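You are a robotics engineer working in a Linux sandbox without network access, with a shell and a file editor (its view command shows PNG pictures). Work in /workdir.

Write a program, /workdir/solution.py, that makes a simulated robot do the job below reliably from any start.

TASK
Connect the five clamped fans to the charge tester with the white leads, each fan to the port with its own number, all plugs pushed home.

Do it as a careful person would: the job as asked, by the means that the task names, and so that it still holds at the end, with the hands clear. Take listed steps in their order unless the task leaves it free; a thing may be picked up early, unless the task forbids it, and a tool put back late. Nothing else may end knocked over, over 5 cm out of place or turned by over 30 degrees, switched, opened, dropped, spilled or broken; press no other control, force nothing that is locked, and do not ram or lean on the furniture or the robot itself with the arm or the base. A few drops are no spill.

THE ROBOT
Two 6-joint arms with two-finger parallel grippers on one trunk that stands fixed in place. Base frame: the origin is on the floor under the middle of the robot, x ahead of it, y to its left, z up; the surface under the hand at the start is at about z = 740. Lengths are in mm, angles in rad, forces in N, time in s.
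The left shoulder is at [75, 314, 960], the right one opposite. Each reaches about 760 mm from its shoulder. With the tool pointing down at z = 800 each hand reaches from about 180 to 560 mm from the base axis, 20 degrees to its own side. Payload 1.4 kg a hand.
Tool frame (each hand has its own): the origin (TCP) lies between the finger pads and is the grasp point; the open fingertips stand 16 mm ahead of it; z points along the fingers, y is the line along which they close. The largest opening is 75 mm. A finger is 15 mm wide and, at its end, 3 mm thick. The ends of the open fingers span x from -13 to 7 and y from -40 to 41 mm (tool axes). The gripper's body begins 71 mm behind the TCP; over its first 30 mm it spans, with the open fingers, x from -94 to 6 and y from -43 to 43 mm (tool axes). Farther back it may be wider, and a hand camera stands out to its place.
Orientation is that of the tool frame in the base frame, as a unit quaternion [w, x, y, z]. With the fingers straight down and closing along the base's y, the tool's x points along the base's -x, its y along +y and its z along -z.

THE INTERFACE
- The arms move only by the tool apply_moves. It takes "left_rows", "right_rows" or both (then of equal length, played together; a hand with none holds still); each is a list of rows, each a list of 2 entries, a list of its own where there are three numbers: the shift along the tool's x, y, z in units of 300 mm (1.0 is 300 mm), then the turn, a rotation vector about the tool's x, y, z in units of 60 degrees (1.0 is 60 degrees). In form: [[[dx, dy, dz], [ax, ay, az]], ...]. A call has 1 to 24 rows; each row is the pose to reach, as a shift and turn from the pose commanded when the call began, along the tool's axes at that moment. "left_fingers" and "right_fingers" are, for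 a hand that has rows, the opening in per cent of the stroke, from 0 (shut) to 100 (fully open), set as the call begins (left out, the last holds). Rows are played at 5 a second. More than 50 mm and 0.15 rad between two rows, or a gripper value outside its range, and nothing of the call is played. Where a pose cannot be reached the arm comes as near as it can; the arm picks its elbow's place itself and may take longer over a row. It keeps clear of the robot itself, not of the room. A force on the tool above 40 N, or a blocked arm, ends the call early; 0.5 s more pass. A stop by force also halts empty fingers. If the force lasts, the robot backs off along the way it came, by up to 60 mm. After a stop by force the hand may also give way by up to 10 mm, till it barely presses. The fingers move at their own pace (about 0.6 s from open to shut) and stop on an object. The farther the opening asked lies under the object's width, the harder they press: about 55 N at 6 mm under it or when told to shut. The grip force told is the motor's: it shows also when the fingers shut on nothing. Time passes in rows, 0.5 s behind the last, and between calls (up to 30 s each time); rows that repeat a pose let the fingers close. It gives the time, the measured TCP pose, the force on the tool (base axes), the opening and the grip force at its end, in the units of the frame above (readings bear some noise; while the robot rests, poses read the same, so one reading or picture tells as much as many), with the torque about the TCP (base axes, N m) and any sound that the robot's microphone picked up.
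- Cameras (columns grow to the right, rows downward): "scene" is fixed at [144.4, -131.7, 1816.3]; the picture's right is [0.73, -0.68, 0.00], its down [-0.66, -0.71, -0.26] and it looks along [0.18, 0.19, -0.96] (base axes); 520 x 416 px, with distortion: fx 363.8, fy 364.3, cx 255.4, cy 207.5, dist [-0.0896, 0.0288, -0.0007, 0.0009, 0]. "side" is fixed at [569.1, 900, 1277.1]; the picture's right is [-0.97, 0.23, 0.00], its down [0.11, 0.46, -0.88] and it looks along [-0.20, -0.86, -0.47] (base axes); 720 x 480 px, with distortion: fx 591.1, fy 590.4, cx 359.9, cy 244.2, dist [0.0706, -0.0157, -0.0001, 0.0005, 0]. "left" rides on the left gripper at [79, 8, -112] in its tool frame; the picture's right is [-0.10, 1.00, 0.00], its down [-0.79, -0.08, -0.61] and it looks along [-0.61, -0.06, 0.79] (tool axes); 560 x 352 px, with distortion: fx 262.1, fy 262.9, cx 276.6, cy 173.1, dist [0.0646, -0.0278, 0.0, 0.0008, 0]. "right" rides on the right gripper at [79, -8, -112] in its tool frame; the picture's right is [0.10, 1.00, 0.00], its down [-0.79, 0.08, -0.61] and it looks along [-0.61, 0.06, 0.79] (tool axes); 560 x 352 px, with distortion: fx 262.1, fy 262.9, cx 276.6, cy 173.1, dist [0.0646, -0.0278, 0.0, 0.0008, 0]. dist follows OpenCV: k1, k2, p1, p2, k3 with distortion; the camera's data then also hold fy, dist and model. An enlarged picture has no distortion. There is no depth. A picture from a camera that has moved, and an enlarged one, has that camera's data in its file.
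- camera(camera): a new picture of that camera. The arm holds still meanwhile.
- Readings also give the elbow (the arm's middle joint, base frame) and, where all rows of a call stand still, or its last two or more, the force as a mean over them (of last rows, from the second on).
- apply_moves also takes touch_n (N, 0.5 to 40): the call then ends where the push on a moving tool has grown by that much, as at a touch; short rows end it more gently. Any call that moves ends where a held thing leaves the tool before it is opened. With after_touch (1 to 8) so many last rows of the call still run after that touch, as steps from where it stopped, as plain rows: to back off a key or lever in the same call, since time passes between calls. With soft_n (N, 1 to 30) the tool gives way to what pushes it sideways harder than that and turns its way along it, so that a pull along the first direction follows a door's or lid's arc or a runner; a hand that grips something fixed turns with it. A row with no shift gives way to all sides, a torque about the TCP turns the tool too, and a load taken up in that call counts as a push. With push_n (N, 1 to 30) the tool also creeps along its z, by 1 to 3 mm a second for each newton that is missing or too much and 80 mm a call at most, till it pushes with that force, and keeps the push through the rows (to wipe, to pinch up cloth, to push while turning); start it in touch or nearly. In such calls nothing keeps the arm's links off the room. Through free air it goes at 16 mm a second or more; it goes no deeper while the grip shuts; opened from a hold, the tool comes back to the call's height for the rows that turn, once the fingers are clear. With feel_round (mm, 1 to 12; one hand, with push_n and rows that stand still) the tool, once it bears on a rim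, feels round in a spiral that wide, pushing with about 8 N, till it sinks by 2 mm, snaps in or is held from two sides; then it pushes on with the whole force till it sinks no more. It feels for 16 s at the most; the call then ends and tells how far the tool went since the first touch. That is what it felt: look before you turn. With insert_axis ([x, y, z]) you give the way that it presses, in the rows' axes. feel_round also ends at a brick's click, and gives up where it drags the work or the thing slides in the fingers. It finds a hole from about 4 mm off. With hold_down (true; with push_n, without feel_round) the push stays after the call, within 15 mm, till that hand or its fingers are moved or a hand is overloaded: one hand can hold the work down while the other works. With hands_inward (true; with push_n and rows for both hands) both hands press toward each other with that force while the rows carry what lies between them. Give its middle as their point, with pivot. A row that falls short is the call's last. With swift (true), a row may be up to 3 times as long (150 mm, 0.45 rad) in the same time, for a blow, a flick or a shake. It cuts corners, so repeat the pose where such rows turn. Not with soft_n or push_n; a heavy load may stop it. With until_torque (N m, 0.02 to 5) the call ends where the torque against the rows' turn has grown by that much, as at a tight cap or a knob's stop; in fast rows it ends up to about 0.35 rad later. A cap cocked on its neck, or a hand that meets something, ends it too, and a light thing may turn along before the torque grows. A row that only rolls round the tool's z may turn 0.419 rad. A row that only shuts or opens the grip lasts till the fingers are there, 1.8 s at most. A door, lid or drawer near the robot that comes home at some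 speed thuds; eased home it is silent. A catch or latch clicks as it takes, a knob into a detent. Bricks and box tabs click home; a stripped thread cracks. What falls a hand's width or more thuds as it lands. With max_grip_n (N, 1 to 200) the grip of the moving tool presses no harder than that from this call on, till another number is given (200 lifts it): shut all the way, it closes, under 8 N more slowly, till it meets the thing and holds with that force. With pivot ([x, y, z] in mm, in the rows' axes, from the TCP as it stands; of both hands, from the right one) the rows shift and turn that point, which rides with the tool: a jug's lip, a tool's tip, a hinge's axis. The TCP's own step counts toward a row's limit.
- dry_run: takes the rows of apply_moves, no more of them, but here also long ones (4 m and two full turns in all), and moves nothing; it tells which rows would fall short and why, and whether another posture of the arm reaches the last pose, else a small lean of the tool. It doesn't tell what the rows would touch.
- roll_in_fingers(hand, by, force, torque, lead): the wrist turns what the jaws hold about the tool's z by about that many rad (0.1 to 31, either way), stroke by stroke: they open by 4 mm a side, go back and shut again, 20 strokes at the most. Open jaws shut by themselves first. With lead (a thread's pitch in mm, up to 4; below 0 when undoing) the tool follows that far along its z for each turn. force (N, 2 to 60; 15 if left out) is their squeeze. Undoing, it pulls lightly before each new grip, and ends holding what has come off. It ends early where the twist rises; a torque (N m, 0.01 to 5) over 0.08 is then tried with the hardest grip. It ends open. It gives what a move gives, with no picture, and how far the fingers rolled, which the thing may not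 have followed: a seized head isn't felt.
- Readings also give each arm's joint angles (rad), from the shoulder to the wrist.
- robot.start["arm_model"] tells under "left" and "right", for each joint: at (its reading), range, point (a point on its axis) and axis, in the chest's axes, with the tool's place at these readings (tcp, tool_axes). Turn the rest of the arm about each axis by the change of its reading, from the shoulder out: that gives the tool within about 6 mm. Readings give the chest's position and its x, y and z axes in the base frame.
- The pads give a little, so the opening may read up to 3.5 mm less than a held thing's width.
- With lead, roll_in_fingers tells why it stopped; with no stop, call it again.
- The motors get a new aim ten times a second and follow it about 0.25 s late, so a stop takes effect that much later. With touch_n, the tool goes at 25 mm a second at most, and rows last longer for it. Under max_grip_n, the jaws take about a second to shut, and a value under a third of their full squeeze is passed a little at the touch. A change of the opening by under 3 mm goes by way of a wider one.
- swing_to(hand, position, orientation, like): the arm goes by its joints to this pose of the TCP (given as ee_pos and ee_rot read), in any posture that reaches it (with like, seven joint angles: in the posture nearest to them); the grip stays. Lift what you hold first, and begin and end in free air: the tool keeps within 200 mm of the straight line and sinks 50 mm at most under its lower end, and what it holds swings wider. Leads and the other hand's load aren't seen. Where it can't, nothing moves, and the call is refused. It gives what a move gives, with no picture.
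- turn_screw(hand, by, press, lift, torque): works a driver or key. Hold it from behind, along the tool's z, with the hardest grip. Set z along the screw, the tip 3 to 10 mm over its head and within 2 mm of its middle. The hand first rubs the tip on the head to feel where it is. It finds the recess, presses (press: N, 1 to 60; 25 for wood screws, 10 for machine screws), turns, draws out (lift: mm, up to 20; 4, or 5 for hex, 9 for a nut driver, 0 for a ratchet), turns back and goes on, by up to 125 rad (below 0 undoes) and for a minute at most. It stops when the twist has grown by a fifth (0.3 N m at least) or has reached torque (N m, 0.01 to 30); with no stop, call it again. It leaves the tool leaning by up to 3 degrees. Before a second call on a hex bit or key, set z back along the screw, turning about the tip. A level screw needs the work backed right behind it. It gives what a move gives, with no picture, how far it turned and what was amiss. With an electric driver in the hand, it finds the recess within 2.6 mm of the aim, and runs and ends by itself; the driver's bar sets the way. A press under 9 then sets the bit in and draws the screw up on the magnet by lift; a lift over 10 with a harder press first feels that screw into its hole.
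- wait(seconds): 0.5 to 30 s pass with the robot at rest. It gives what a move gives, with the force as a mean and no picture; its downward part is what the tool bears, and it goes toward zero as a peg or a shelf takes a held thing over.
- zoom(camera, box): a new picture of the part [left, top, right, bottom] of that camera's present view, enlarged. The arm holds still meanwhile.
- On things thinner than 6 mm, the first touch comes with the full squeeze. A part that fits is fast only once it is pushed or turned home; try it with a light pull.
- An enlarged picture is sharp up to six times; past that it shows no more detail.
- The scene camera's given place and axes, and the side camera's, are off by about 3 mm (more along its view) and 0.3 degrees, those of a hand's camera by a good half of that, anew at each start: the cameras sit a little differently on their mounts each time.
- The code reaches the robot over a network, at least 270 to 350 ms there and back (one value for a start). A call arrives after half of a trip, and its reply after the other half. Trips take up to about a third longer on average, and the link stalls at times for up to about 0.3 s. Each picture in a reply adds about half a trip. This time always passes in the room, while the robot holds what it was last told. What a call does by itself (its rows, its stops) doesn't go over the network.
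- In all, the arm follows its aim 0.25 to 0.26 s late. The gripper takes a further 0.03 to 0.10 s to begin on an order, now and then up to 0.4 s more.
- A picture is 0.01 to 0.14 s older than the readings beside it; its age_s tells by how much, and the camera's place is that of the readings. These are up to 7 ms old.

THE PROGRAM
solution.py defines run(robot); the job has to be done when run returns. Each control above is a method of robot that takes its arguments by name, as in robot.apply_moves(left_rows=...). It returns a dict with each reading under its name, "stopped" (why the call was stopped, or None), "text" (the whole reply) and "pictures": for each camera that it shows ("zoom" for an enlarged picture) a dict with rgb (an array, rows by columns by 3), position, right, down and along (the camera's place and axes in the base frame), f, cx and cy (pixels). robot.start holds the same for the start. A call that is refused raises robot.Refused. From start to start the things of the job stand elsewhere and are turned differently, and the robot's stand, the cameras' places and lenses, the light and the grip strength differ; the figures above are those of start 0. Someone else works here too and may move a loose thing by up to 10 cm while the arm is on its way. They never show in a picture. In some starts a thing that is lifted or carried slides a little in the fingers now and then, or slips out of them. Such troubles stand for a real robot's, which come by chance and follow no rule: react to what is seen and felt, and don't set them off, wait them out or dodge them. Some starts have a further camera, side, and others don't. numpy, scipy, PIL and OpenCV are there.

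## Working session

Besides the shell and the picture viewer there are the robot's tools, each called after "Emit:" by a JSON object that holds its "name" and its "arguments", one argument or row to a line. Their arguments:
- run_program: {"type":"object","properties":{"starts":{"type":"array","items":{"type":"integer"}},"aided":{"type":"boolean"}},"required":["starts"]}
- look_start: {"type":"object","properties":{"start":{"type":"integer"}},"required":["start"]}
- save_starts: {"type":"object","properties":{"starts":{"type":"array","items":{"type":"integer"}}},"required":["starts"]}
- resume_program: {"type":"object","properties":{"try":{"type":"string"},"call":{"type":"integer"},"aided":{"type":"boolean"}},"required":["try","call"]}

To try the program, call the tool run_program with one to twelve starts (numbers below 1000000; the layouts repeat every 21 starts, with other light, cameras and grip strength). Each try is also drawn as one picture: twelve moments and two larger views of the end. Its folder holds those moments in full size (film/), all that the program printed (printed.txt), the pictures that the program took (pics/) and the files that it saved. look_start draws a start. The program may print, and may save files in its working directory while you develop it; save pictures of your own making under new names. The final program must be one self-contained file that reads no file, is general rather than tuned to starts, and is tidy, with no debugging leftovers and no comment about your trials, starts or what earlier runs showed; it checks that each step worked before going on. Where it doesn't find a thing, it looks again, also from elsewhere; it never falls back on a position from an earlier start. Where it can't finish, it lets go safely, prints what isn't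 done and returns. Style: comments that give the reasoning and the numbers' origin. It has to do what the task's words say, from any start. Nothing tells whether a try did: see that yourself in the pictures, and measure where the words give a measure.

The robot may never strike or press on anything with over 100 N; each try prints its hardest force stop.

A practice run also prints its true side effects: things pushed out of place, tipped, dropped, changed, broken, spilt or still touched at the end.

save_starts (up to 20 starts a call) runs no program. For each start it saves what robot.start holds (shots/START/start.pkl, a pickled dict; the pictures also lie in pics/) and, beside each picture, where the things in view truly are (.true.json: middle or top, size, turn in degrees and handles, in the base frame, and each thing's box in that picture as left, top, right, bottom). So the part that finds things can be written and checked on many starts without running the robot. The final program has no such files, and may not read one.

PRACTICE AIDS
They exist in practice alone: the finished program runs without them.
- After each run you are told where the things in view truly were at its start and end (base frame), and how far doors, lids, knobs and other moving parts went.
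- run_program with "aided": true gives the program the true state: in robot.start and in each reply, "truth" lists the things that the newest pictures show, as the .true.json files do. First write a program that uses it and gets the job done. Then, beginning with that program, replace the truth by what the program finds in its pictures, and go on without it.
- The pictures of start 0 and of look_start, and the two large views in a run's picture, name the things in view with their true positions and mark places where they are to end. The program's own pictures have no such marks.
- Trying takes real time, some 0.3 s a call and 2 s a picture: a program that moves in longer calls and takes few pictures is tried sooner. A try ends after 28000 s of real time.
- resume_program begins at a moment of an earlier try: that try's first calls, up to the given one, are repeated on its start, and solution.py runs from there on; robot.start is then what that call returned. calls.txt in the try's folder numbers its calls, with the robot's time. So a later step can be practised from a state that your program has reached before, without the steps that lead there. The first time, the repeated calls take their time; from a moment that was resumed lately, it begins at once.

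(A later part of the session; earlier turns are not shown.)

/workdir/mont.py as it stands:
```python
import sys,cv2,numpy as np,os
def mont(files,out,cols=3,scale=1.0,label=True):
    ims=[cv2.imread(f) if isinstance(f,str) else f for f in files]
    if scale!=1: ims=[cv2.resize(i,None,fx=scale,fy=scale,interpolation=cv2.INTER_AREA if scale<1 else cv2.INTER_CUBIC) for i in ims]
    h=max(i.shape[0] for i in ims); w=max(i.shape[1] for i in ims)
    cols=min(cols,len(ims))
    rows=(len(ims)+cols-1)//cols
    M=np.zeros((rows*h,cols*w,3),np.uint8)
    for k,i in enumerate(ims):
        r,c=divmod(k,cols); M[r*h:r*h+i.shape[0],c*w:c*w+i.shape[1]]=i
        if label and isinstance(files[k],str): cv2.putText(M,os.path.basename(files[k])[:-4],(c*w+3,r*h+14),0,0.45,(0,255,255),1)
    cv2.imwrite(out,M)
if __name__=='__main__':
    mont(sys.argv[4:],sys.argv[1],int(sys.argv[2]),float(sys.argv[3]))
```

```bash
cd /workdir && cat src/c_job.py
```

```text
PAD = np.array([1.8, 0, 11.8])
HINGE = np.array([1.3, 0, 10.0])
SEARCH = [(100, 190), (110, 370), (-20, 320), (220, 320), (100, 20), (-80, 130), (0, 470), (210, 470), (330, 300)]


def channel(n):
    return PITCH * (3 - n)


def socket(n):
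    return pose(SOCKET + [0, channel(n), 0])


def port(n):
    return pose([0, channel(n), 0], lying(0, 90))


def seated(shape, mouth):
    return Plug(shape, mouth @ pose([-shape.length / 2, 0, 0]))


def hand_points(opening):
    back = np.r_[0:45:3, 45:86:8].astype(float)
    inner, rear, front = opening / 2 + 0 * back, HEEL[0] + 0 * back, TOE[0] - 0.9 * back
    outer = inner + np.maximum(2.84 + .18 * back, .55 * back - 7)
    lines = (rear, inner), (rear, outer), ((rear + front) / 2, outer), (front, inner), (front, inner + 3)
    fingers = [np.c_[x, s * y, HEEL[2] - back] for s in (-1, 1) for x, y in lines]
    ring = np.linspace(0, 2 * np.pi, 16)
    camera = [np.c_[85 + 22 * np.cos(ring), y + 0 * ring, 22 * np.sin(ring) - 119] for y in (-22, 0, 22)]
    return np.vstack(fingers + camera)


def grip_angle(G):
    return np.degrees(np.arctan2(G[2, 0], -G[0, 0]))


def spun(G, angle):
    return pose(HINGE, turn([0, np.radians(angle), 0])) @ pose(-HINGE) @ G


def grasp_pose(plug, backward, tilt, lean, opening):
    along, across = plug.P[:3, 0], min(plug.P[:3, 1], plug.P[:3, 2], key=lambda axis: abs(axis[2]))
    if (np.cross(along, across)[2] < 0) != backward:
        across = -across
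    R = lying(np.degrees(np.arctan2(-across[0], across[1])), 0, lean * np.degrees(np.arcsin(across[2]))) @ attitude(0, tilt)
    T = placed(PAD, R, apply(plug.P, [-2, 0, 0]))
    floor = plug.lowest if plug.lowest < TABLE + 8 else TABLE + 3
    lift = max(0, floor + 0.5 - apply(T, hand_points(opening))[:, 2].min())
    return shifted(T, lift * UP), lift


def tool_for(hand, mouth, depth):
    return mouth @ pose([depth, 0, 0] - hand.held.shape.tip) @ inv(hand.held.P)


def check_hold(hand):
    if hand.width < 5:
        hand.held = None
        raise Trouble('the plug has left the fingers')


def measure_hold(hand, sure=True):
    check_hold(hand)
    view, fits = hand.look(apply(hand.T, PAD), 46), []
    for angle, slide in [(a, s) for s in (0, 4, -4) for a in (0, -12, 12, -25, 25)]:
        guess = Plug(hand.held.shape, hand.T @ spun(hand.held.P, angle) @ pose([slide, 0, 0]))
        fits.append((fit_plug(view, guess, [1, .4, 1, .03, .07, .01], 2.5), abs(angle) / 300 + abs(slide) / 80))
        if sure and fits[0][0].score > 0.8:
            break
    plug = max(fits, key=lambda f: f[0].score - f[1])[0]
    dev_fit(plug, 'hold', (inv(hand.T) @ plug.P)[:3, 3], grip_angle(inv(hand.T) @ plug.P), 'was', hand.held.middle, grip_angle(hand.held.P), [(round(grip_angle(inv(hand.T) @ f[0].P)), round(float(f[0].score), 2)) for f in fits[:5]])  #DEV
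    if plug.score < 0.45:
        raise Trouble('the plug does not sit squarely in the fingers')
    hand.held = Plug(plug.shape, inv(hand.T) @ plug.P)


class Job:
    def __init__(self, robot):
        self.robot = robot
        self.left, self.right = Hand(robot, 'left', np.eye(4)), Hand(robot, 'right', np.eye(4))
        self.hand, self.bench = None, np.eye(4)
        self.in_fan, self.in_port = set(), set()
        self.bystanders, self.awkward = [], []

    def park(self, hand):
        hand.travel(self.bench @ pose([300, hand.side * 430, 980], attitude(0, 10)), fingers=75)

    def find_bench(self):
        for hand in (self.left, self.right):
            self.park(hand)
        for name in ('scene', 'scene', 'side'):
            if name in self.robot.start['pictures']:
                view = View(self.robot.camera(camera=name)['pictures'][name])
                score, T = match_tester(view, pose([-390, 0, TABLE - 740]) @ view.told, 150, [0])
                log('bench', score, (T @ inv(view.told))[:3, 3])  #DEV
                if score > 0.45:
                    self.bench = self.left.base = self.right.base = T @ inv(view.told)
                    DEV['B'] = self.bench  #DEV
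                    return
        raise Trouble('the tester is not in sight')

    def use(self, hand):
        if self.hand not in (None, hand):
            self.park(self.hand)
        self.hand = hand
        if not hand.in_step:
            hand.go(shifted(hand.T, max(10, 110 - hand.T[2, 3]) * UP))
            hand.swing(hand.forward(np.clip(hand.q, *(hand.limits + [0.15, -0.15]).T))[0])
        if not hand.calibrated:
            self.calibrate(hand)

    def calibrate(self, hand):
        good = 0
        for x, y, z, heading, tilt in ((-10, 90, 130, 0, 0), (10, 10, 90, -30, 5), (-20, 170, 80, -30, 0),
                                       (-10, 60, 80, 20, 12), (-52, 85, 75, 0, 0)):
            hand.go(pose([x, hand.side * y, z], attitude(hand.side * heading, tilt)), fingers=75)
            good += hand.learn(hand.look(), self.landmarks())
        if good < 3 or not hand.learn_fingers():
            raise Trouble(f'the {hand.name} camera does not show the tester clearly')
        hand.calibrated = True
        log('calibrated', hand.error[:6] * 1000, hand.error[6:])  #DEV
        DEV[hand.name] = hand.mount, hand.error, hand.doubt  #DEV

    def landmarks(self):
        free = [min((abs(y - channel(n)) for n in self.in_fan), default=PITCH) > 10 for y in SOCKET_EDGES[:, 1]]
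        return np.vstack([TESTER_EDGES, SOCKET_EDGES[free]])

    def finished_plugs(self):
        return [seated(SMALL, socket(n)) for n in self.in_fan] + [seated(WIDE, port(n)) for n in self.in_port]

    def room(self, T, opening):
        stand = apply(self.bench, [[-500, -700, 0], [165, 700, 895]])
        standing = [[[-6, channel(n) - 9, 0], [6, channel(n) + 9, 35]] for n in self.in_port]
        return distance_to(np.array([*SOLIDS, stand, *standing]), apply(T, hand_points(opening))).min()

    def overlook(self, point, distance, heading=0):
        hand = self.hand
        sight = hand.mount[:3, 3] * [1, 0, 1] + distance * np.array([-.342, 0, .94])
        for heading in (heading, heading / 2, 0):
            for tilt in range(-10, 70, 5):
                T = placed(sight, attitude(heading, tilt), point)
                T[2, 3] = max(T[2, 3], 45)
                if hand.reaches(T) and self.room(T, 30) > 15:
                    hand.travel(T, fingers=30)
                    view = hand.look()
                    if not hand.learn(view, self.landmarks()):
                        hand.local = np.eye(4)
                        view.T = hand.T @ view.lens
                    return view
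        return None

    def scan(self, point, distance=280, heading=0):
        view = self.overlook(np.array([point[0], point[1], TABLE]), distance, heading)
        plugs = []
        for spot in thick_spots(view) if view else []:
            known = self.finished_plugs() + plugs
            if all(norm(view.pixel(spot) - view.pixel(p.middle)) > 17 * view.scale(p.middle) for p in known):
                plugs += filter(None, [identify(view, spot)])
        log('scan', point, plugs)  #DEV
        return plugs

    def inspect(self, plug):
        heading = (heading_of(plug.P) + 90) % 180 - 90
        near = sorted(self.scan(plug.middle, 220, np.clip(heading, -50, 50)), key=lambda p: norm(p.middle - plug.middle))
        for middle in [p.middle for p in near if norm(p.middle - plug.middle) < 25] or [plug.middle]:
            found = identify(self.hand.look(middle, 80), middle)
            if found and found.shape is plug.shape:
                return found
        raise Trouble(f'the {plug.shape.name} plug is not where it was seen')

    def plan_grasp(self, plug, tilts):
        options = []
        for backward in (False, True):
            for rank, tilt in enumerate(tilts):
                for opening in (plug.shape.width + 16, plug.shape.width + 7):
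                    for lean in (1, 0.5, 0):
                        T, lift = grasp_pose(plug, backward, tilt, lean, opening)
                        room = self.room(T, opening)
                        blind = out_of_sight(apply(T, self.hand.mount[:3, 3]), apply(plug.P, plug.shape.body)).mean()
                        cost = (100 * backward + rank + 3 * (1 - lean) + 3 * max(0, lift - 3) - opening / 6
                                + 2 * blind + max(0, 5 - room))
                        if room > 1.5:
                            options.append((cost, T, (backward, tilt, lean, opening)))
        for _, T, grasp in sorted(options, key=lambda option: option[0]):
            if self.hand.reaches(T) and self.hand.reaches(shifted(T, 12 * UP)):
                return grasp
        raise Trouble(f'the fingers cannot get at the {plug.shape.name} plug')

    def follow(self, plug, span):
        hand = self.hand
        if out_of_sight(apply(hand.T, hand.mount[:3, 3]), apply(plug.P, plug.shape.body)).mean() > 0.3:
            hand.learn(hand.look(), self.landmarks(), free=False)
            return plug
        view = hand.look(plug.middle, 60)
        found = fit_plug(view, plug, [2, 2, 2, .03, .02, .05], 3)
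        if found.score < 0.8:
            steps = [view.T[:3, :2] @ [np.cos(a), np.sin(a)] * span for a in np.radians(range(0, 360, 60))]
            others = [fit_plug(view, Plug(plug.shape, shifted(plug.P, d)), [2, 2, 2, .03, .02, .05], 3) for d in steps]
            found = max([found] + others, key=lambda p: p.score)
        dev_fit(found, 'follow')  #DEV
        if found.score < 0.55:
            raise Trouble(f'the {plug.shape.name} plug is no longer under the hand')
        return found

    def take(self, plug, tilts):
        hand, bias = self.hand, np.zeros(3)
        grasp = self.plan_grasp(plug, tilts)
        log('take', plug, grasp)  #DEV
        hand.travel(shifted(grasp_pose(plug, *grasp)[0], 30 * UP), height=50, fingers=grasp[3])
        plug = self.follow(plug, 5)
        hand.go(shifted(grasp_pose(plug, *grasp)[0], 11 * UP), step=8)
        plug = self.follow(plug, 3)
        for attempt in range(5):
            T = shifted(grasp_pose(plug, *grasp)[0], -bias)
            hand.go(shifted(T, 7 * UP), T, step=6)
            plug = self.follow(plug, 3)
            miss = apply(hand.T, PAD) - apply(grasp_pose(plug, *grasp)[0], PAD)
            log('miss', miss @ plug.P[:3, 0], miss)  #DEV
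            if abs(miss @ plug.P[:3, 0]) < 1.5 + 0.3 * attempt and abs(miss[2]) < 1.2 + 0.3 * attempt and norm(miss) < 5:
                break
            bias = np.clip(bias + 0.7 * miss, -4, 4)
        else:
            raise Trouble(f'the fingers do not get down beside the {plug.shape.name} plug')
        G = inv(hand.T) @ plug.P
        on_edge = abs(G[1, 2]) > abs(G[1, 1])
        hand.grip(0)
        log('gripped', hand.width)  #DEV
        if not -2.6 < hand.width - (plug.shape.thick if on_edge else plug.shape.width) < 0.4:
            raise Trouble(f'the fingers stopped at {hand.width:.1f} mm, which is not a {plug.shape.name} plug')
        hand.held = Plug(plug.shape, pose(G[:3, 3] * [1, 0, 1], lying(0, grip_angle(G) - 180, 90 * on_edge)))
        hand.go(shifted(hand.T, 25 * UP), step=12)
        check_hold(hand)
        return not grasp[0] and not on_edge

    def release(self):
        hand = self.hand
        hand.held = None
        hand.go(hand.T, rest=3)
        hand.grip(max(hand.width + 4, 28))
        hand.go(shifted(hand.T, 60 * UP), step=20)

    def resting_pose(self, spot):
        hand, options = self.hand, []
        for heading in range(-90, 91, 15):
            for dip in (0, 15, 30, 50, -15):
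                for roll in (0, 55, -55, 180, 125, -125):
                    plug = Plug(hand.held.shape, pose([*spot, 0], lying(heading, dip, roll)))
                    T = shifted(plug.P, (TABLE + 2 - plug.lowest) * UP) @ inv(hand.held.P)
                    lift = max(0, TABLE + 2 - apply(T, hand_points(28))[:, 2].min())
                    if lift < 8 and T[2, 2] < -0.6 and self.room(T, 28) > 5:
                        options.append((abs(heading) + abs(dip) + 3 * lift + abs(roll) / 4, shifted(T, lift * UP)))
        for _, T in sorted(options, key=lambda option: option[0]):
            if hand.reaches(T):
                return T
        raise Trouble('there is no place to put the plug down')

    def dangle(self, y):
        hand = self.hand
        high = attitude(0, 88)
        start = hand.T[:3, 3]
        hand.travel(pose(start * [1, 1, 0] + [0, 0, 130], attitude(0, 50)), pose([start[0], start[1], 330], high),
                    pose([135, start[1], 375], high), pose([135, y + 55, 375], high), height=70, step=30, rest=6)
        check_hold(hand)
        hand.go(pose([135, y + 55, 275], attitude(0, 83)), pose([112, y + 25, 170], attitude(0, 53)), step=18, rest=0)

    def push_home(self, mouth, sight):
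        hand, bias = self.hand, np.zeros(3)
        way, nose = mouth[:3, 0], hand.held.shape.nose
        for lean in (0, 2, 4, 6, 8):
            aim = mouth @ pose(R=lying(0, -lean))
            if hand.reaches(tool_for(hand, aim, -3)) and hand.reaches(tool_for(hand, aim, nose)):
                break
        else:
            raise Trouble('the arm cannot line the plug up')

        def tip():
            return apply(inv(mouth) @ hand.T @ hand.held.P, hand.held.shape.tip)

        for attempt in range(4):
            hand.go(*[shifted(tool_for(hand, aim, depth), -bias) for depth in (-9, -2)], step=4)
            hand.learn(hand.look(mouth[:3, 3], sight), self.landmarks(), free=False, least=20)
            miss = tip() * [0, 1, 1]
            log('lined up', tip(), lean)  #DEV
            if norm(miss) < 1.5 + 0.3 * attempt:
                break
            bias += 0.7 * mouth[:3, :3] @ miss
        hand.go(shifted(tool_for(hand, aim, 1.5), -bias), step=2, force=way)
        for push in range(3, 19, 2):
            try:
                hand.go(tool_for(hand, aim, nose), step=2, force=push * way, rest=3)
            except Stopped:
                if 'snap' not in hand.reply['text']:
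                    raise
            log('push', push, tip())  #DEV
            if 'snap' in hand.reply['text']:
                return True
            check_hold(hand)
            if norm(tip()[1:]) > 5 or tip()[0] > nose + 5 or push >= 9 and tip()[0] < 1.2:
                break
        hand.go(hand.T, rest=3)
        hand.go(shifted(hand.T, -16 * way), step=4)
        return False

    def fan_tilts(self, n):
        plug = seated(SMALL, socket(n))
        return [tilt for tilt in (34, 38, 30, 42, 26, 46, 22, 49) if self.hand.reaches(grasp_pose(plug, False, tilt - 2, 0, 12)[0])]

    def find_small(self, n):
        for hand in (self.right, self.left) if n > 3 else (self.left, self.right):
            self.use(hand)
            self.bystanders = []
            for x, y in SEARCH:
                plugs = self.scan((x, hand.side * y))
                self.bystanders += plugs
                smalls = [p for p in plugs if p.shape is SMALL]
                if smalls:
                    return min(smalls, key=self.remoteness)
        raise Trouble('no loose small plug is in sight')

    def remoteness(self, plug):
        failures = sum(norm(plug.middle - middle) < 20 for middle in self.awkward)
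        y = self.hand.side * plug.middle[1]
        return 200 * failures + (y + min(0, -60 * self.hand.side * plug.P[1, 0]) if y > -60 else 800)

    def fan_end(self, n):
        plug = self.find_small(n)
        hand, y = self.hand, channel(n)
        self.awkward.append(plug.middle)
        tilts = self.fan_tilts(n)
        square = self.take(self.inspect(plug), tilts + [tilt for tilt in (34, 26, 18, 10, 2, 42, -6) if tilt not in tilts])
        self.dangle(y)
        if not square or not tilts or not min(tilts) - 5 < grip_angle(hand.held.P) < 53:
            hand.travel(self.resting_pose((135, y)), step=18)
            return self.release()
        self.enter_fan(n)

    def enter_fan(self, n):
        hand, mouth = self.hand, shifted(socket(n), -0.7 * UP)
        hand.go(shifted(tool_for(hand, mouth, -25), [0, 10, 40]), shifted(tool_for(hand, mouth, -25), 20 * UP), step=18)
        hand.learn(hand.look(), self.landmarks(), least=30)
        for _ in range(4):
            hand.go(tool_for(hand, mouth, -60), step=12)
            measure_hold(hand)
            hand.go(tool_for(hand, mouth, -14), step=12)
            if self.push_home(mouth, 110):
                self.in_fan.add(n)
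                return self.release()
        raise Trouble(f'the small plug does not go into fan {n}')

    def find_wide(self, n):
        landing = np.array([95, channel(n) + 45, TABLE])

        def doubt(plug):
            unmoved = any(norm(plug.middle - other.middle) < 12 and plug.P[:3, 0] @ other.P[:3, 0] > 0.97 for other in self.bystanders)
            paired = any(other.shape is SMALL and norm(plug.middle - other.middle) < 60 and plug.P[:3, 0] @ other.P[:3, 0] > 0.97 for other in plugs)
            return norm(plug.middle - landing) + 150 * unmoved + 100 * paired

        for offset, distance in (([0, 0, 0], 260), ([-50, 40, 0], 280), ([40, -60, 0], 280)):
            plugs = self.scan(landing + offset, distance)
            wides = [p for p in plugs if p.shape is WIDE and doubt(p) < 160]
            if wides:
                return min(wides, key=doubt)
        raise Trouble(f'the free plug of lead {n} is not in sight')

    def stand_up(self, y, goal):
        hand, G = self.hand, self.hand.held.P
        first, wall = grip_angle(G), TESTER[0][0] - 2.0

        def against_wall(angle):
            tilt = np.interp(angle, [35, 92], [-10, 4])
            depth = np.interp(angle - tilt, [35, 55, 80], [-8, -10, -6])
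            return placed(apply(spun(G, angle - first), WIDE.tip), attitude(0, tilt), [wall, y, depth])

        hand.travel(shifted(against_wall(first), [-8, 0, 0]), height=55)
        hand.learn(hand.look(), self.landmarks())
        hand.go(shifted(against_wall(first), [-1, 0, 0]), step=4, rest=0)
        hand.grip(0, 1, 5)
        angle, push = first, 1.2
        for _ in range(12):
            T = against_wall(min(angle + 15, goal))
            hand.go(T, step=3, force=np.array([push, 0, 0]))
            check_hold(hand)
            while angle < 120 and apply(hand.T @ spun(G, angle - first), WIDE.tip)[0] > wall:
                angle += 1
            log('pivot', push, angle, apply(hand.T @ spun(G, angle - first), WIDE.tip))  #DEV
            if angle > goal - 3:
                break
            push = np.clip(push + 0.12 * (T[0, 3] - hand.T[0, 3]), 0.5, 4.5)
        hand.grip(0)
        hand.held = Plug(WIDE, spun(G, angle - first))
        hand.go(shifted(hand.T, [-10, 0, 0]), placed(PAD, attitude(0, 0), [-82, y, 28]), step=12)
        measure_hold(hand, sure=False)

    def port_end(self, n):
        self.use(self.right if n > 3 else self.left)
        hand, y = self.hand, channel(n)
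        if not self.take(self.inspect(self.find_wide(n)), [30, 24, 18, 36, 10, 2, 42, -6]):
            hand.travel(self.resting_pose((105, y + 45)), height=60, step=18)
            return self.release()
        measure_hold(hand)
        upright = next((tilt for tilt in range(-10, 20, 2) if hand.reaches(pose([0, y, 35], attitude(0, tilt)))), 20)
        for _ in range(6):
            if grip_angle(hand.held.P) < 86 + upright:
                self.stand_up(min(y + 35, 155), max(86, 92 + upright))
                continue
            hand.travel(tool_for(hand, port(n), -14), height=55)
            hand.learn(hand.look(), self.landmarks())
            if self.push_home(port(n), 90):
                self.in_port.add(n)
                return self.release()
            hand.travel(placed(PAD, attitude(0, 0), [-82, y + 35, 28]), height=55)
            measure_hold(hand, sure=False)
        raise Trouble(f'the wide plug does not go into port {n}')

    def recover(self, n):
        hand = self.hand
        for _ in range(3):
            try:
                if hand.held and hand.width > 5:
                    try:
                        hand.go(hand.T, rest=3)
                        spot = (130, channel(n)) if hand.held.shape is SMALL else (105, channel(n) + 45)
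                        hand.travel(self.resting_pose(spot), height=60, step=18, max_grip_n=200)
                    finally:
                        hand.held = None
                return self.release()
            except (Trouble, self.robot.Refused) as why:
                log('recover', why)  #DEV

    def connect(self, n):
        for _ in range(4):
            try:
                log('=== fan' if n not in self.in_fan else '=== port', n)  #DEV
                self.port_end(n) if n in self.in_fan else self.fan_end(n)
            except (Trouble, self.robot.Refused) as why:
                log('TROUBLE', why)  #DEV
                dev_side(self, 'trouble')  #DEV
                print(f'Lead {n}: {why}.')
                self.recover(n)
            if n in self.in_port:
                DEV['tag'] = 'done'  #DEV
                self.overlook(np.array([40, channel(n), 0]), 300)  #DEV
                dev_side(self, 'done')  #DEV
                return


def run(robot):
    job = Job(robot)
    job.find_bench()
    for n in (5, 4, 3, 2, 1):
        job.connect(n)
    job.park(job.hand)
    print('fans', sorted(job.in_fan), 'ports', sorted(job.in_port))
    dev_side(job, 'end')  #DEV
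```

```bash
cd /workdir && cat exp.py; cat ed.py lg.sh tag.py show.py fits.py dv.py; ls runs; du -sh runs; df -h . | tail -1
```

```text
def run(robot):
    job=Job(robot); job.find_bench(); H=job.left; job.use(H)
    R=attitude(0,34); H.travel(placed(TOE,R,[-55,60,-12]),height=60,fingers=0)
    for name,Fs,rows,rest in (('2N',np.arange(2,25,2),2,3),('1N',np.r_[3,6,8,np.arange(10,25,1)],2,3),('2N 1row',np.arange(2,25,2),1,0),('4N',np.arange(4,25,4),2,3),('4N norest',np.arange(4,25,4),2,0),('8N',[8,16,24],8,0),('ramp',[22],24,0)):
        H.go(placed(TOE,R,[-55,60,-12])); H.go(placed(TOE,R,[-42,60,-12]),step=3); q=H.inverse(H.aim,H.q)[0]; J=H.forward(H.q)[1][:3]; last=0; out=[]
        try:
            for F in Fs:
                aims=[H.forward(q+J.T@np.array([f,0,0])/STIFF)[0] for f in np.linspace(last,F,rows+1)[1:]]; last=F
                H.play(aims+aims[-1:]*rest); d=to_step(inv(H.measured())@H.aim); out.append('%g:%.0f/%.2f/%.0f'%(F,norm(d[:3]),norm(d[3:]),norm(H.force)))
        except Stopped as e: out.append('%g STOP %s'%(F,str(e)[:60]))
        log('RAMP',name,*out)
    H.go(placed(TOE,R,[-65,60,-12])); job.park(H)
class Ed:
    def __init__(s,f): s.f=f; s.s=open(f).read()
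    def rep(s,a,b):
        assert s.s.count(a)==1,(s.s.count(a),a)
        s.s=s.s.replace(a,b); return s.save()
    def cut(s,a,b,new):
        i=s.s.index(a); j=s.s.index(b,i+1) if b else len(s.s)
        s.s=s.s[:i]+new+s.s[j:]; return s.save()
    def save(s): open(s.f,'w').write(s.s); return s
import os
A=Ed('src/a_core.py'); B=Ed('src/b_plug.py'); C=Ed('src/c_job.py') if os.path.exists('src/c_job.py') else None
# lg.sh RUN t0 t1 [grep pattern]
awk -v a=$2 -v b=$3 '$1+0>=a && $1+0<=b' runs/$1/log.txt | grep -v "TEXT \['stops so far: [0-9]*'\]" | grep -E "${4:-.}" | sed -E 's/ +/ /g; s/\[ /[/g; s/ \]/]/g' | cut -c1-${5:-130}
# tag.py TAG cols width RUN... : montage of pictures logged with that tag
from show import *
ims=[]
for r in sys.argv[4:]:
    L,D=getlog(r)
    for e in L.values():
        if e['tag'] in sys.argv[1].split(','):
            im=cam(e)['rgb'][:,:,::-1]
            if e['h']: im=im[::-1,::-1]
            s=int(sys.argv[3])/im.shape[1]; im=cv2.resize(im,None,fx=s,fy=s,interpolation=cv2.INTER_AREA); cv2.putText(im,r.split('start')[-1]+':'+str(e['n']),(3,14),0,0.5,(0,255,255)); ims.append(im)
mont(ims,'v/a.png',int(sys.argv[2]))
# show.py RUNGLOB cols scale n1 n2 a-b ... : montage of logged pictures -> v/a.png
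import sys,glob,pickle,cv2,numpy as np
from mont import mont
def getlog(pat):
    d=sorted(glob.glob(f'runs/{pat}'))[-1]; L,D=pickle.load(open(d+'/log.pkl','rb')); return {e['n']:e for e in L if e['kind']=='pic'},D
def cam(e): return {**e['cam'],'rgb':cv2.imdecode(e['cam']['rgb'],1)}
if __name__=='__main__':
    L,D=getlog(sys.argv[1]); ims=[]
    for a in sys.argv[4:]:
        r=[int(x) for x in a.split('-')]
        for n in range(r[0],r[-1]+1):
            if n not in L: continue
            im=cam(L[n])['rgb'][:,:,::-1]; 
            if L[n]['h']: im=im[::-1,::-1]
            s=float(sys.argv[3])*560/im.shape[1]; im=cv2.resize(im,None,fx=s,fy=s,interpolation=cv2.INTER_AREA); cv2.putText(im,str(n),(3,14),0,0.5,(0,255,255)); ims.append(im)
    mont(ims,'v/a.png',int(sys.argv[2]))
# fits.py RUN what [shape] [t0 t1]
from dv import *
ims=[]
for r in sys.argv[1].split(','):
    L,D=getlog(r)
    for n,e in L.items():
        if e.get('what')==sys.argv[2] and eval(sys.argv[3] if len(sys.argv)>3 else '1',dict(e=e,n=n,t=e['clock'],s=e['fit'][3].mean(),load=(e['load'] or [0])[0],P=e['fit'][4])):
            ims.append(drawfit(mkview(e),e['fit'],190,26,'%s:%d %.2f'%(r.split('start')[1],n,e['fit'][3].mean())))
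print(len(ims)); mont(ims[:28],'v/a.png',7)
import glob,pickle,sys
for f in ['src/a_core.py']+sorted(glob.glob('src/[bc]_*.py')): exec(compile(open(f).read(),f,'exec'))
from show import getlog,cam
from mont import mont
np.set_printoptions(precision=2,suppress=True,linewidth=200)
VERB=[0]
def log(*a):
    if VERB[0]: print(*a)
def dev_found(view,found): view.found=sorted(found,key=lambda f:-f[0])
def mkview(e):
    v=View(cam(e)); v.T=e['T']; v.lens=e['lens']; v.opening=e['w']; return v
def drawfit(v,fitted,size=200,mm=26,text=None):
    model,r,ok,good,P=fitted; uv=v.pixel(apply(P,model[:,:3])); c=v.pixel(P[:3,3]); half=mm*v.scale(P[:3,3]); s=size/2/half
    im=cv2.warpAffine(v.rgb[:,:,::-1].copy(),np.array([[s,0,size/2-s*c[0]],[0,s,size/2-s*c[1]]]),(size,size),flags=cv2.INTER_CUBIC)
    for u,g in zip(uv,good): cv2.circle(im,tuple(np.round((u-c)*s+size/2).astype(int)),1,(255,0,0) if g else (0,0,255),-1)
    im=im[::-1,::-1].copy()
    if text: cv2.putText(im,text,(3,12),0,0.4,(0,255,255))
    return im
002_start0
003_start0
003_start1
003_start3
004_start0
005_start0
006_start0
007_start0
008_start0
009_start0
010_start0
010_start1
010_start3
011_start11
011_start14
011_start18
011_start2
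011_start5
011_start8
012_start0
012_start3
013_start0
013_start3
014_start0
014_start3
015_start1
015_start4
016_start0
016_start1
016_start3
017_start0
017_start1
017_start3
018_start3
807M	runs
/dev/vda        252G  2.3G   79G   3% /
```

View /workdir/start0/pics/000_side.png

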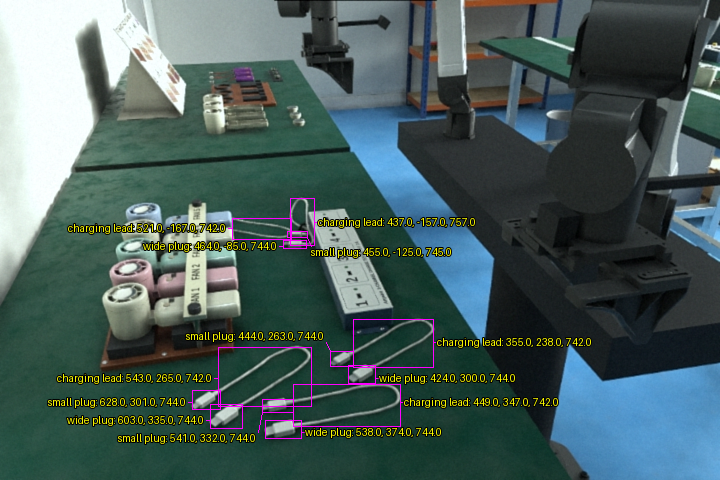

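```bash
cd /workdir && grep -E "RAMP|TEXT" runs/018_start3/log.txt | cut -c1-420; python3 tag.py done,end 3 480 017_start1
```

```text
  57.5 TEXT ['stopped in row 5 (left hand): the arm was blocked (hand on something outside); the commanded pose is now the measured one']
  57.5 RAMP 2N 2:16/0.05/7 4:29/0.10/7 6:43/0.15/10 8:56/0.20/13 10:70/0.25/15 12:84/0.30/15 14:97/0.35/17 16:111/0.40/19 18:124/0.45/21 20:138/0.50/23 22 STOP stopped in row 5 (left hand): the arm was blocked (hand on s
  97.2 TEXT ['stopped in row 5 (left hand): the arm was blocked (hand on something outside); the commanded pose is now the measured one']
  97.2 RAMP 1N 3:23/0.07/11 6:43/0.15/13 8:56/0.20/16 10:70/0.25/17 11:76/0.27/17 12:83/0.30/19 13:90/0.32/19 14:97/0.35/20 15:103/0.37/22 16:110/0.40/23 17:117/0.42/24 18:124/0.45/24 19:130/0.47/26 20:137/0.50/26 21:144/0.52/25 22:150/0.55/27 23:157/0.57/28 24 STOP stopped in row 5 (left hand): the arm was blocked (hand on s
 114.5 TEXT ['stopped in row 1 (left hand): the arm was blocked (hand on something outside); the commanded pose is now the measured one']
 114.5 RAMP 2N 1row 2:17/0.05/10 4:30/0.10/11 6:43/0.15/12 8:57/0.20/13 10:71/0.25/17 12:84/0.30/18 14:98/0.35/20 16:111/0.40/21 18:125/0.45/23 20:138/0.50/24 22 STOP stopped in row 1 (left hand): the arm was blocked (hand on s
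 130.6 TEXT ['stopped in row 5 (left hand): the arm was blocked (hand on something outside); the commanded pose is now the measured one']
 130.6 RAMP 4N 4:29/0.10/11 8:56/0.20/15 12:83/0.30/18 16:110/0.40/20 20:137/0.50/24 24 STOP stopped in row 5 (left hand): the arm was blocked (hand on s
 141.8 TEXT ['stopped in row 2 (left hand): the arm was blocked (hand on something outside); the commanded pose is now the measured one']
 141.8 RAMP 4N norest 4:31/0.10/9 8:58/0.20/12 12:85/0.30/16 16:112/0.40/20 20 STOP stopped in row 2 (left hand): the arm was blocked (hand on s
 154.3 TEXT ['stopped in row 8 (left hand): the arm was blocked (hand on something outside); the commanded pose is now the measured one']
 154.3 RAMP 8N 8:56/0.20/14 16:110/0.40/20 24 STOP stopped in row 8 (left hand): the arm was blocked (hand on s
 164.8 TEXT ['stopped in row 24 (left hand): the arm was blocked (hand on something outside); the commanded pose is now the measured one']
 164.8 RAMP ramp 22 STOP stopped in row 24 (left hand): the arm was blocked (hand on 
```

View /workdir/v/a.png

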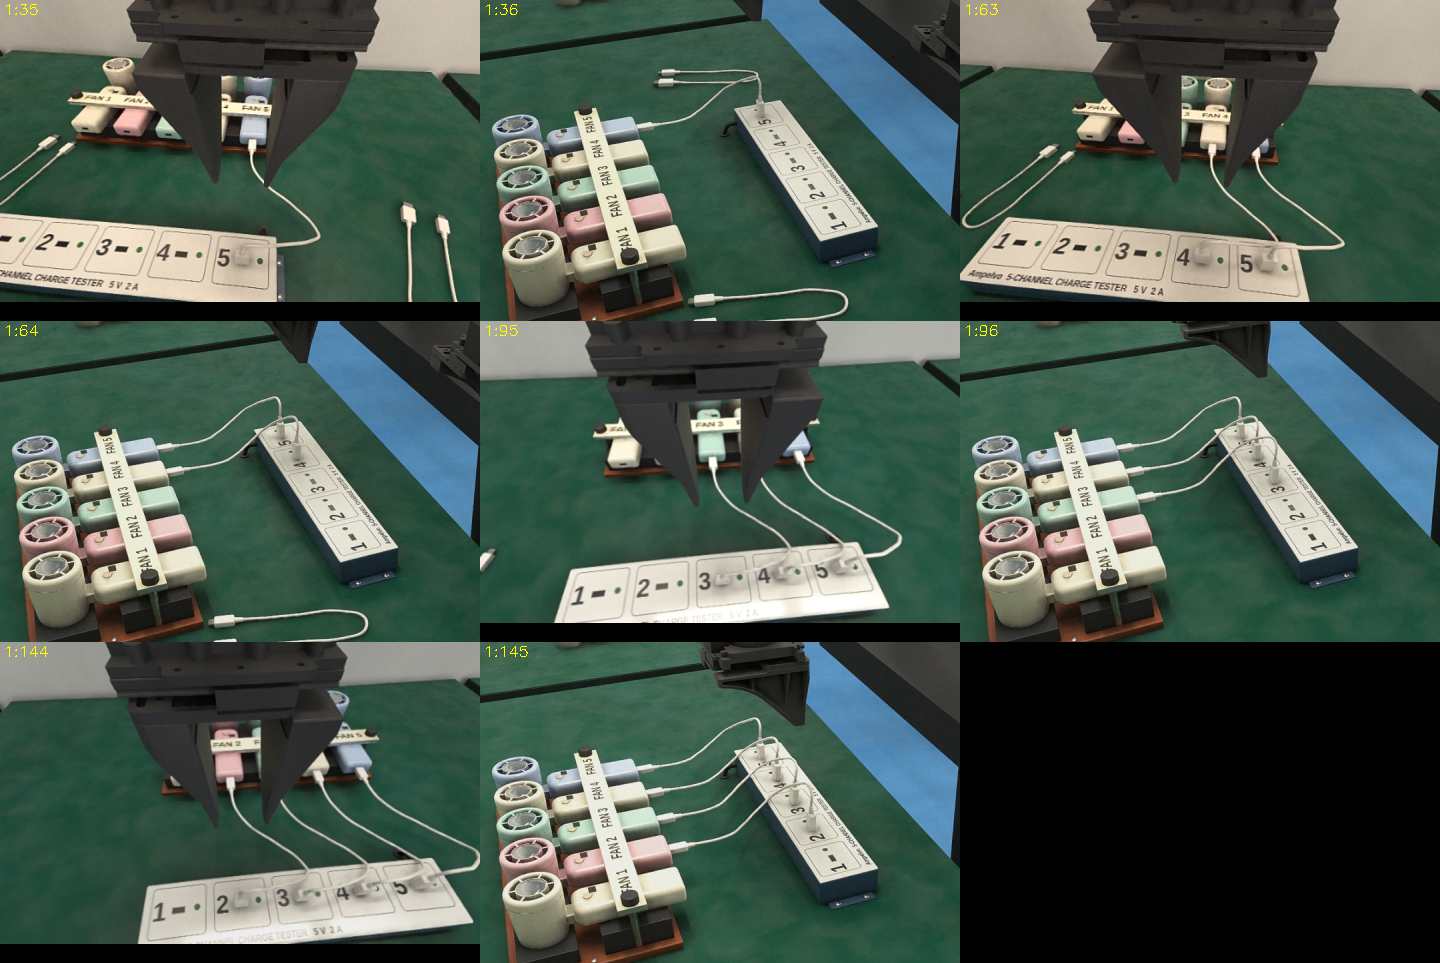

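```bash
cd /workdir && for r in 017_start0 017_start1 017_start3; do echo == $r; sh lg.sh $r 0 9999 '===|TROUBLE|blocked|take' 170; done
```

```text
== 017_start0
 5.4 === fan 5
 35.4 take small(60.3 -144.7 -28.3|h-14 p-2 r2|1.00) (False, 26, 1, 28.6)
 99.5 === port 5
 107.8 take wide(55.6 -179.2 -30.7|h-26 p1 r0|1.00) (False, 30, 1, 32.2)
 129.7 TROUBLE the fingers do not get down beside the wide plug
 137.6 === port 5
 147.0 take wide(55.9 -179.8 -30.8|h-26 p1 r-0|1.00) (False, 30, 1, 32.2)
 194.1 TROUBLE the plug does not sit squarely in the fingers
 208.2 === port 5
 218.0 take wide(96.3 -95.0 -24.1|h-59 p-1 r-36|0.97) (False, 30, 0, 32.2)
 229.3 TROUBLE the wide plug is no longer under the hand
 236.3 === fan 4
 245.8 TROUBLE the small plug is not where it was seen
 256.2 === fan 4
 264.3 take small(193.6 -252.6 -30.5|h-31 p-1 r-1|1.00) (False, 34, 1, 28.6)
 325.6 === port 4
 334.7 take wide(91.0 -21.7 -25.6|h27 p-21 r-0|1.00) (False, 30, 1, 32.2)
 428.9 === fan 3
 464.3 take small(47.9 245.8 -30.9|h29 p-1 r2|1.00) (False, 34, 1, 28.6)
 529.7 TEXT ['stops so far: 1', 'stopped in row 6 (left hand): the arm was blocked; the commanded pose is now the measured one']
 529.7 TROUBLE stopped in row 6 (left hand): the arm was blocked; the commanded pose is now the measured one
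 542.1 === fan 3
 551.9 take small(135.5 -2.6 -28.4|h15 p-10 r-2|0.97) (False, 18, 1, 28.6)
 625.1 === port 3
 635.8 take wide(92.3 -96.0 -25.2|h-67 p-1 r-30|1.00) (False, 30, 0.5, 32.2)
 647.8 TROUBLE the wide plug is no longer under the hand
 655.2 === port 3
 666.2 take wide(101.7 53.8 -26.5|h15 p-3 r-0|0.85) (False, 30, 1, 32.2)
 678.1 TROUBLE the wide plug is no longer under the hand
 685.3 === fan 2
 695.2 take small(232.7 285.2 -29.6|h36 p-0 r1|1.00) (False, 34, 1, 28.6)
 764.8 === port 2
 773.3 take wide(101.4 124.3 -27.0|h16 p-3 r-0|0.88) (False, 30, 1, 32.2)
 817.4 TROUBLE the plug does not sit squarely in the fingers
 832.0 === port 2
 if not self.take(self.inspect(self.find_wide(n)), [30, 24, 18, 36, 10, 2, 42, -6]):
== 017_start1
 5.4 === fan 5
 35.7 take small(133.0 -287.3 -31.1|h-35 p-1 r-0|1.00) (False, 34, 1, 28.6)
 99.3 === port 5
 106.9 take wide(99.3 -95.5 -26.9|h10 p-19 r0|1.00) (False, 30, 1, 32.2)
 227.5 === fan 4
 237.0 take small(82.3 -410.1 -31.5|h-18 p-1 r-1|1.00) (False, 34, 1, 28.6)
 305.9 === port 4
 313.6 take wide(101.6 -24.0 -27.0|h15 p-19 r0|1.00) (False, 30, 1, 32.2)
 414.3 === fan 3
 449.6 take small(172.7 192.6 -30.2|h-15 p-1 r0|1.00) (False, 34, 1, 28.6)
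 516.4 === port 3
 524.0 take wide(108.4 49.0 -28.0|h12 p-3 r3|0.89) (False, 30, 1, 32.2)
 600.4 === fan 2
 610.8 take small(61.0 314.8 -29.9|h-15 p-1 r1|1.00) (False, 34, 1, 28.6)
 675.9 === port 2
 684.4 take wide(97.5 122.6 -26.5|h20 p-20 r-0|1.00) (False, 30, 1, 32.2)
 807.6 TROUBLE the wide plug does not go into port 2
 822.1 === port 2
 830.5 take wide(101.3 119.1 -29.4|h-13 p-3 r4|0.95) (False, 30, 1, 32.2)
 946.6 === fan 1
 956.4 take small(102.5 435.2 -28.3|h10 p-1 r1|1.00) (False, 34, 1, 28.6)
1027.6 === port 1
1035.5 take wide(107.3 190.0 -29.5|h10 p-4 r3|0.95) (False, 30, 1, 32.2)
1078.9 TROUBLE stopped in row 8 (left hand): the held thing left the tool; the commanded pose is now the measured one
1085.4 === port 1
 if not self.take(self.inspect(self.find_wide(n)), [30, 24, 18, 36, 10, 2, 42, -6]):
== 017_start3
 5.3 === fan 5
 35.8 take small(152.9 -243.2 -27.8|h9 p0 r-1|1.00) (False, 34, 1, 28.6)
 101.5 === port 5
 if not self.take(self.inspect(self.find_wide(n)), [30, 24, 18, 36, 10, 2, 42, -6]):
```

```bash
cd /workdir && sh lg.sh 017_start0 25 260 'PIC|scan|take|follow|TROUBLE|identify|hold' 150 | awk '/PIC/{printf "[%s] ", $3; next} {print}' | head -70; python3 show.py 017_start0 4 0.65 7-10 17-19 26-30 40-44 45-47
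```

```text
[5] [6] [7]  30.4 scan (100, -190) [wide(68.5 -104.5 -31.4|h-14 p0 r0|0.83), small(193.7 -251.7 -31.2|h-30 p-0 r-0|1.00), small(61.3 -144.1 -32.2|h-14 p-0 r1|1.00
[8]  35.4 scan [61.3 -144.1 -32.2] [wide(69.0 -104.8 -32.1|h-13 p-0 r1|0.87), small(61.2 -145.2 -31.0|h-15 p-0 r1|0.97), wide(72.3 -105.7 -31.9|h-13 p0 r1
[9]  35.4 identify 0.95 small(60.3 -144.7 -28.3|h-14 p-2 r2|1.00) 0.83 small(60.7 -144.8 -29.8|h-14 p3 r47|0.93) 0.80 small(59.9 -144.6 -28.0|h-14 p3 r-47
 35.4 take small(60.3 -144.7 -28.3|h-14 p-2 r2|1.00) (False, 26, 1, 28.6)
[10] [11] [12] [13] [14]  70.5 hold small(101.9 -140.3 16.2|h0 p3 r1|1.00) [-0.3 0. 14.3] 25.12 was [-0.2 -0. 13.4] 27.84 [(25, 1.0)]
[15] [16] [17]  102.8 scan [95. -95. -35.5] [wide(59.5 -182.0 -31.6|h-26 p-0 r-0|0.84), wide(215.1 -215.7 -31.7|h-30 p0 r-0|1.00), small(194.4 -252.4 -31.9|h-30 p-0 
[18]  107.8 scan [59.5 -182. -31.6] [wide(55.7 -179.5 -31.1|h-26 p0 r0|1.00)]
[19]  107.8 identify 0.92 wide(55.6 -179.2 -30.7|h-26 p1 r0|1.00) 0.85 wide(55.3 -179.0 -27.9|h-26 p5 r-43|0.98) 0.85 wide(55.3 -179.2 -28.8|h-26 p4 r47|0.
 107.8 take wide(55.6 -179.2 -30.7|h-26 p1 r0|1.00) (False, 30, 1, 32.2)
[20] [21] [22] [23] [24] [25] [26]  129.7 TROUBLE the fingers do not get down beside the wide plug
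[27] [28]  141.5 scan [95. -95. -35.5] [wide(57.6 -180.3 -27.2|h-29 p-21 r-1|0.89), wide(215.1 -215.8 -31.3|h-30 p-0 r-0|1.00), small(194.2 -252.5 -31.4|h-30 p-
[29]  147.0 scan [57.6 -180.3 -27.2] [wide(56.2 -180.2 -31.6|h-26 p-0 r-0|1.00)]
[30]  147.0 identify 0.92 wide(55.9 -179.8 -30.8|h-26 p1 r-0|1.00) 0.85 wide(55.5 -179.7 -28.5|h-26 p5 r47|0.97) 0.82 wide(55.8 -179.6 -26.8|h-26 p-1 r-45|
 147.0 take wide(55.9 -179.8 -30.8|h-26 p1 r-0|1.00) (False, 30, 1, 32.2)
[31] [32] [33] [34] [35] [36] [37] [38]  173.5 hold wide(58.1 -183.9 -6.5|h-26 p1 r0|0.69) [-0.2 0.1 14.5] 29.05 was [2.8 -0. 14.5] 30.02 [(27, 0.52), (26, 0.48), (39, 0.39), (6, 0.35), (55,
[39] [40]  194.1 hold wide(-63.9 -108.6 29.5|h-10 p-87 r-10|0.42) [3.9 0. 8.9] 91.40 was [4.3 0.1 13.6] 87.05 [(90, 0.27), (76, 0.28), (96, 0.27), (65, 0.34), (
 194.1 TROUBLE the plug does not sit squarely in the fingers
[41] [42]  212.1 scan [95. -95. -35.5] [wide(215.3 -215.7 -31.6|h-30 p-0 r0|1.00), wide(99.0 -94.4 -32.1|h-60 p-0 r1|0.82), small(193.5 -252.0 -29.2|h-32 p-1 r4
[43]  218.0 scan [99. -94.4 -32.1] [wide(96.6 -95.2 -28.7|h-59 p0 r-3|0.94), wide(98.2 -98.3 -26.3|h-59 p0 r43|0.67)]
[44]  218.0 identify 0.92 wide(96.3 -95.0 -24.1|h-59 p-1 r-36|0.97) 0.91 wide(96.4 -95.1 -26.2|h-59 p0 r-6|0.91) 0.84 wide(96.2 -95.1 -24.8|h-59 p4 r41|0.8
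 218.0 take wide(96.3 -95.0 -24.1|h-59 p-1 r-36|0.97) (False, 30, 0, 32.2)
[45]  223.8 follow wide(97.9 -96.7 -25.7|h-59 p-1 r-30|1.00)
[46]  226.7 follow wide(97.1 -95.5 -26.2|h-59 p-1 r-29|1.00)
[47]  229.3 follow wide(95.7 -98.7 -28.4|h-58 p-2 r-30|0.35)
 229.3 TROUBLE the wide plug is no longer under the hand
[48] [49]  240.9 scan (100, -190) [wide(90.7 -98.4 -22.3|h-60 p-20 r85|0.98), small(194.1 -251.9 -31.3|h-30 p-0 r-0|1.00), small(208.9 -210.3 -31.5|h163 p0 r-0|
[50]  245.8 scan [208.9 -210.3 -31.5] [wide(214.9 -216.0 -30.8|h-30 p0 r0|1.00), small(194.1 -252.6 -30.8|h-31 p0 r0|1.00)]
[51]  245.8 identify 1.00 wide(214.9 -215.6 -30.3|h-30 p-0 r1|1.00) 0.77 wide(214.6 -215.5 -29.9|h-31 p1 r46|0.81) 0.69 wide(215.2 -215.8 -30.5|h149 p-0 r-
 245.8 TROUBLE the small plug is not where it was seen
[52] [53]  259.2 scan (100, -190) [wide(90.7 -98.5 -22.2|h-60 p-21 r86|0.98), small(194.6 -252.2 -31.7|h-30 p-0 r0|1.00), wide(214.9 -215.3 -30.4|h-29 p0 r-0|1.
```

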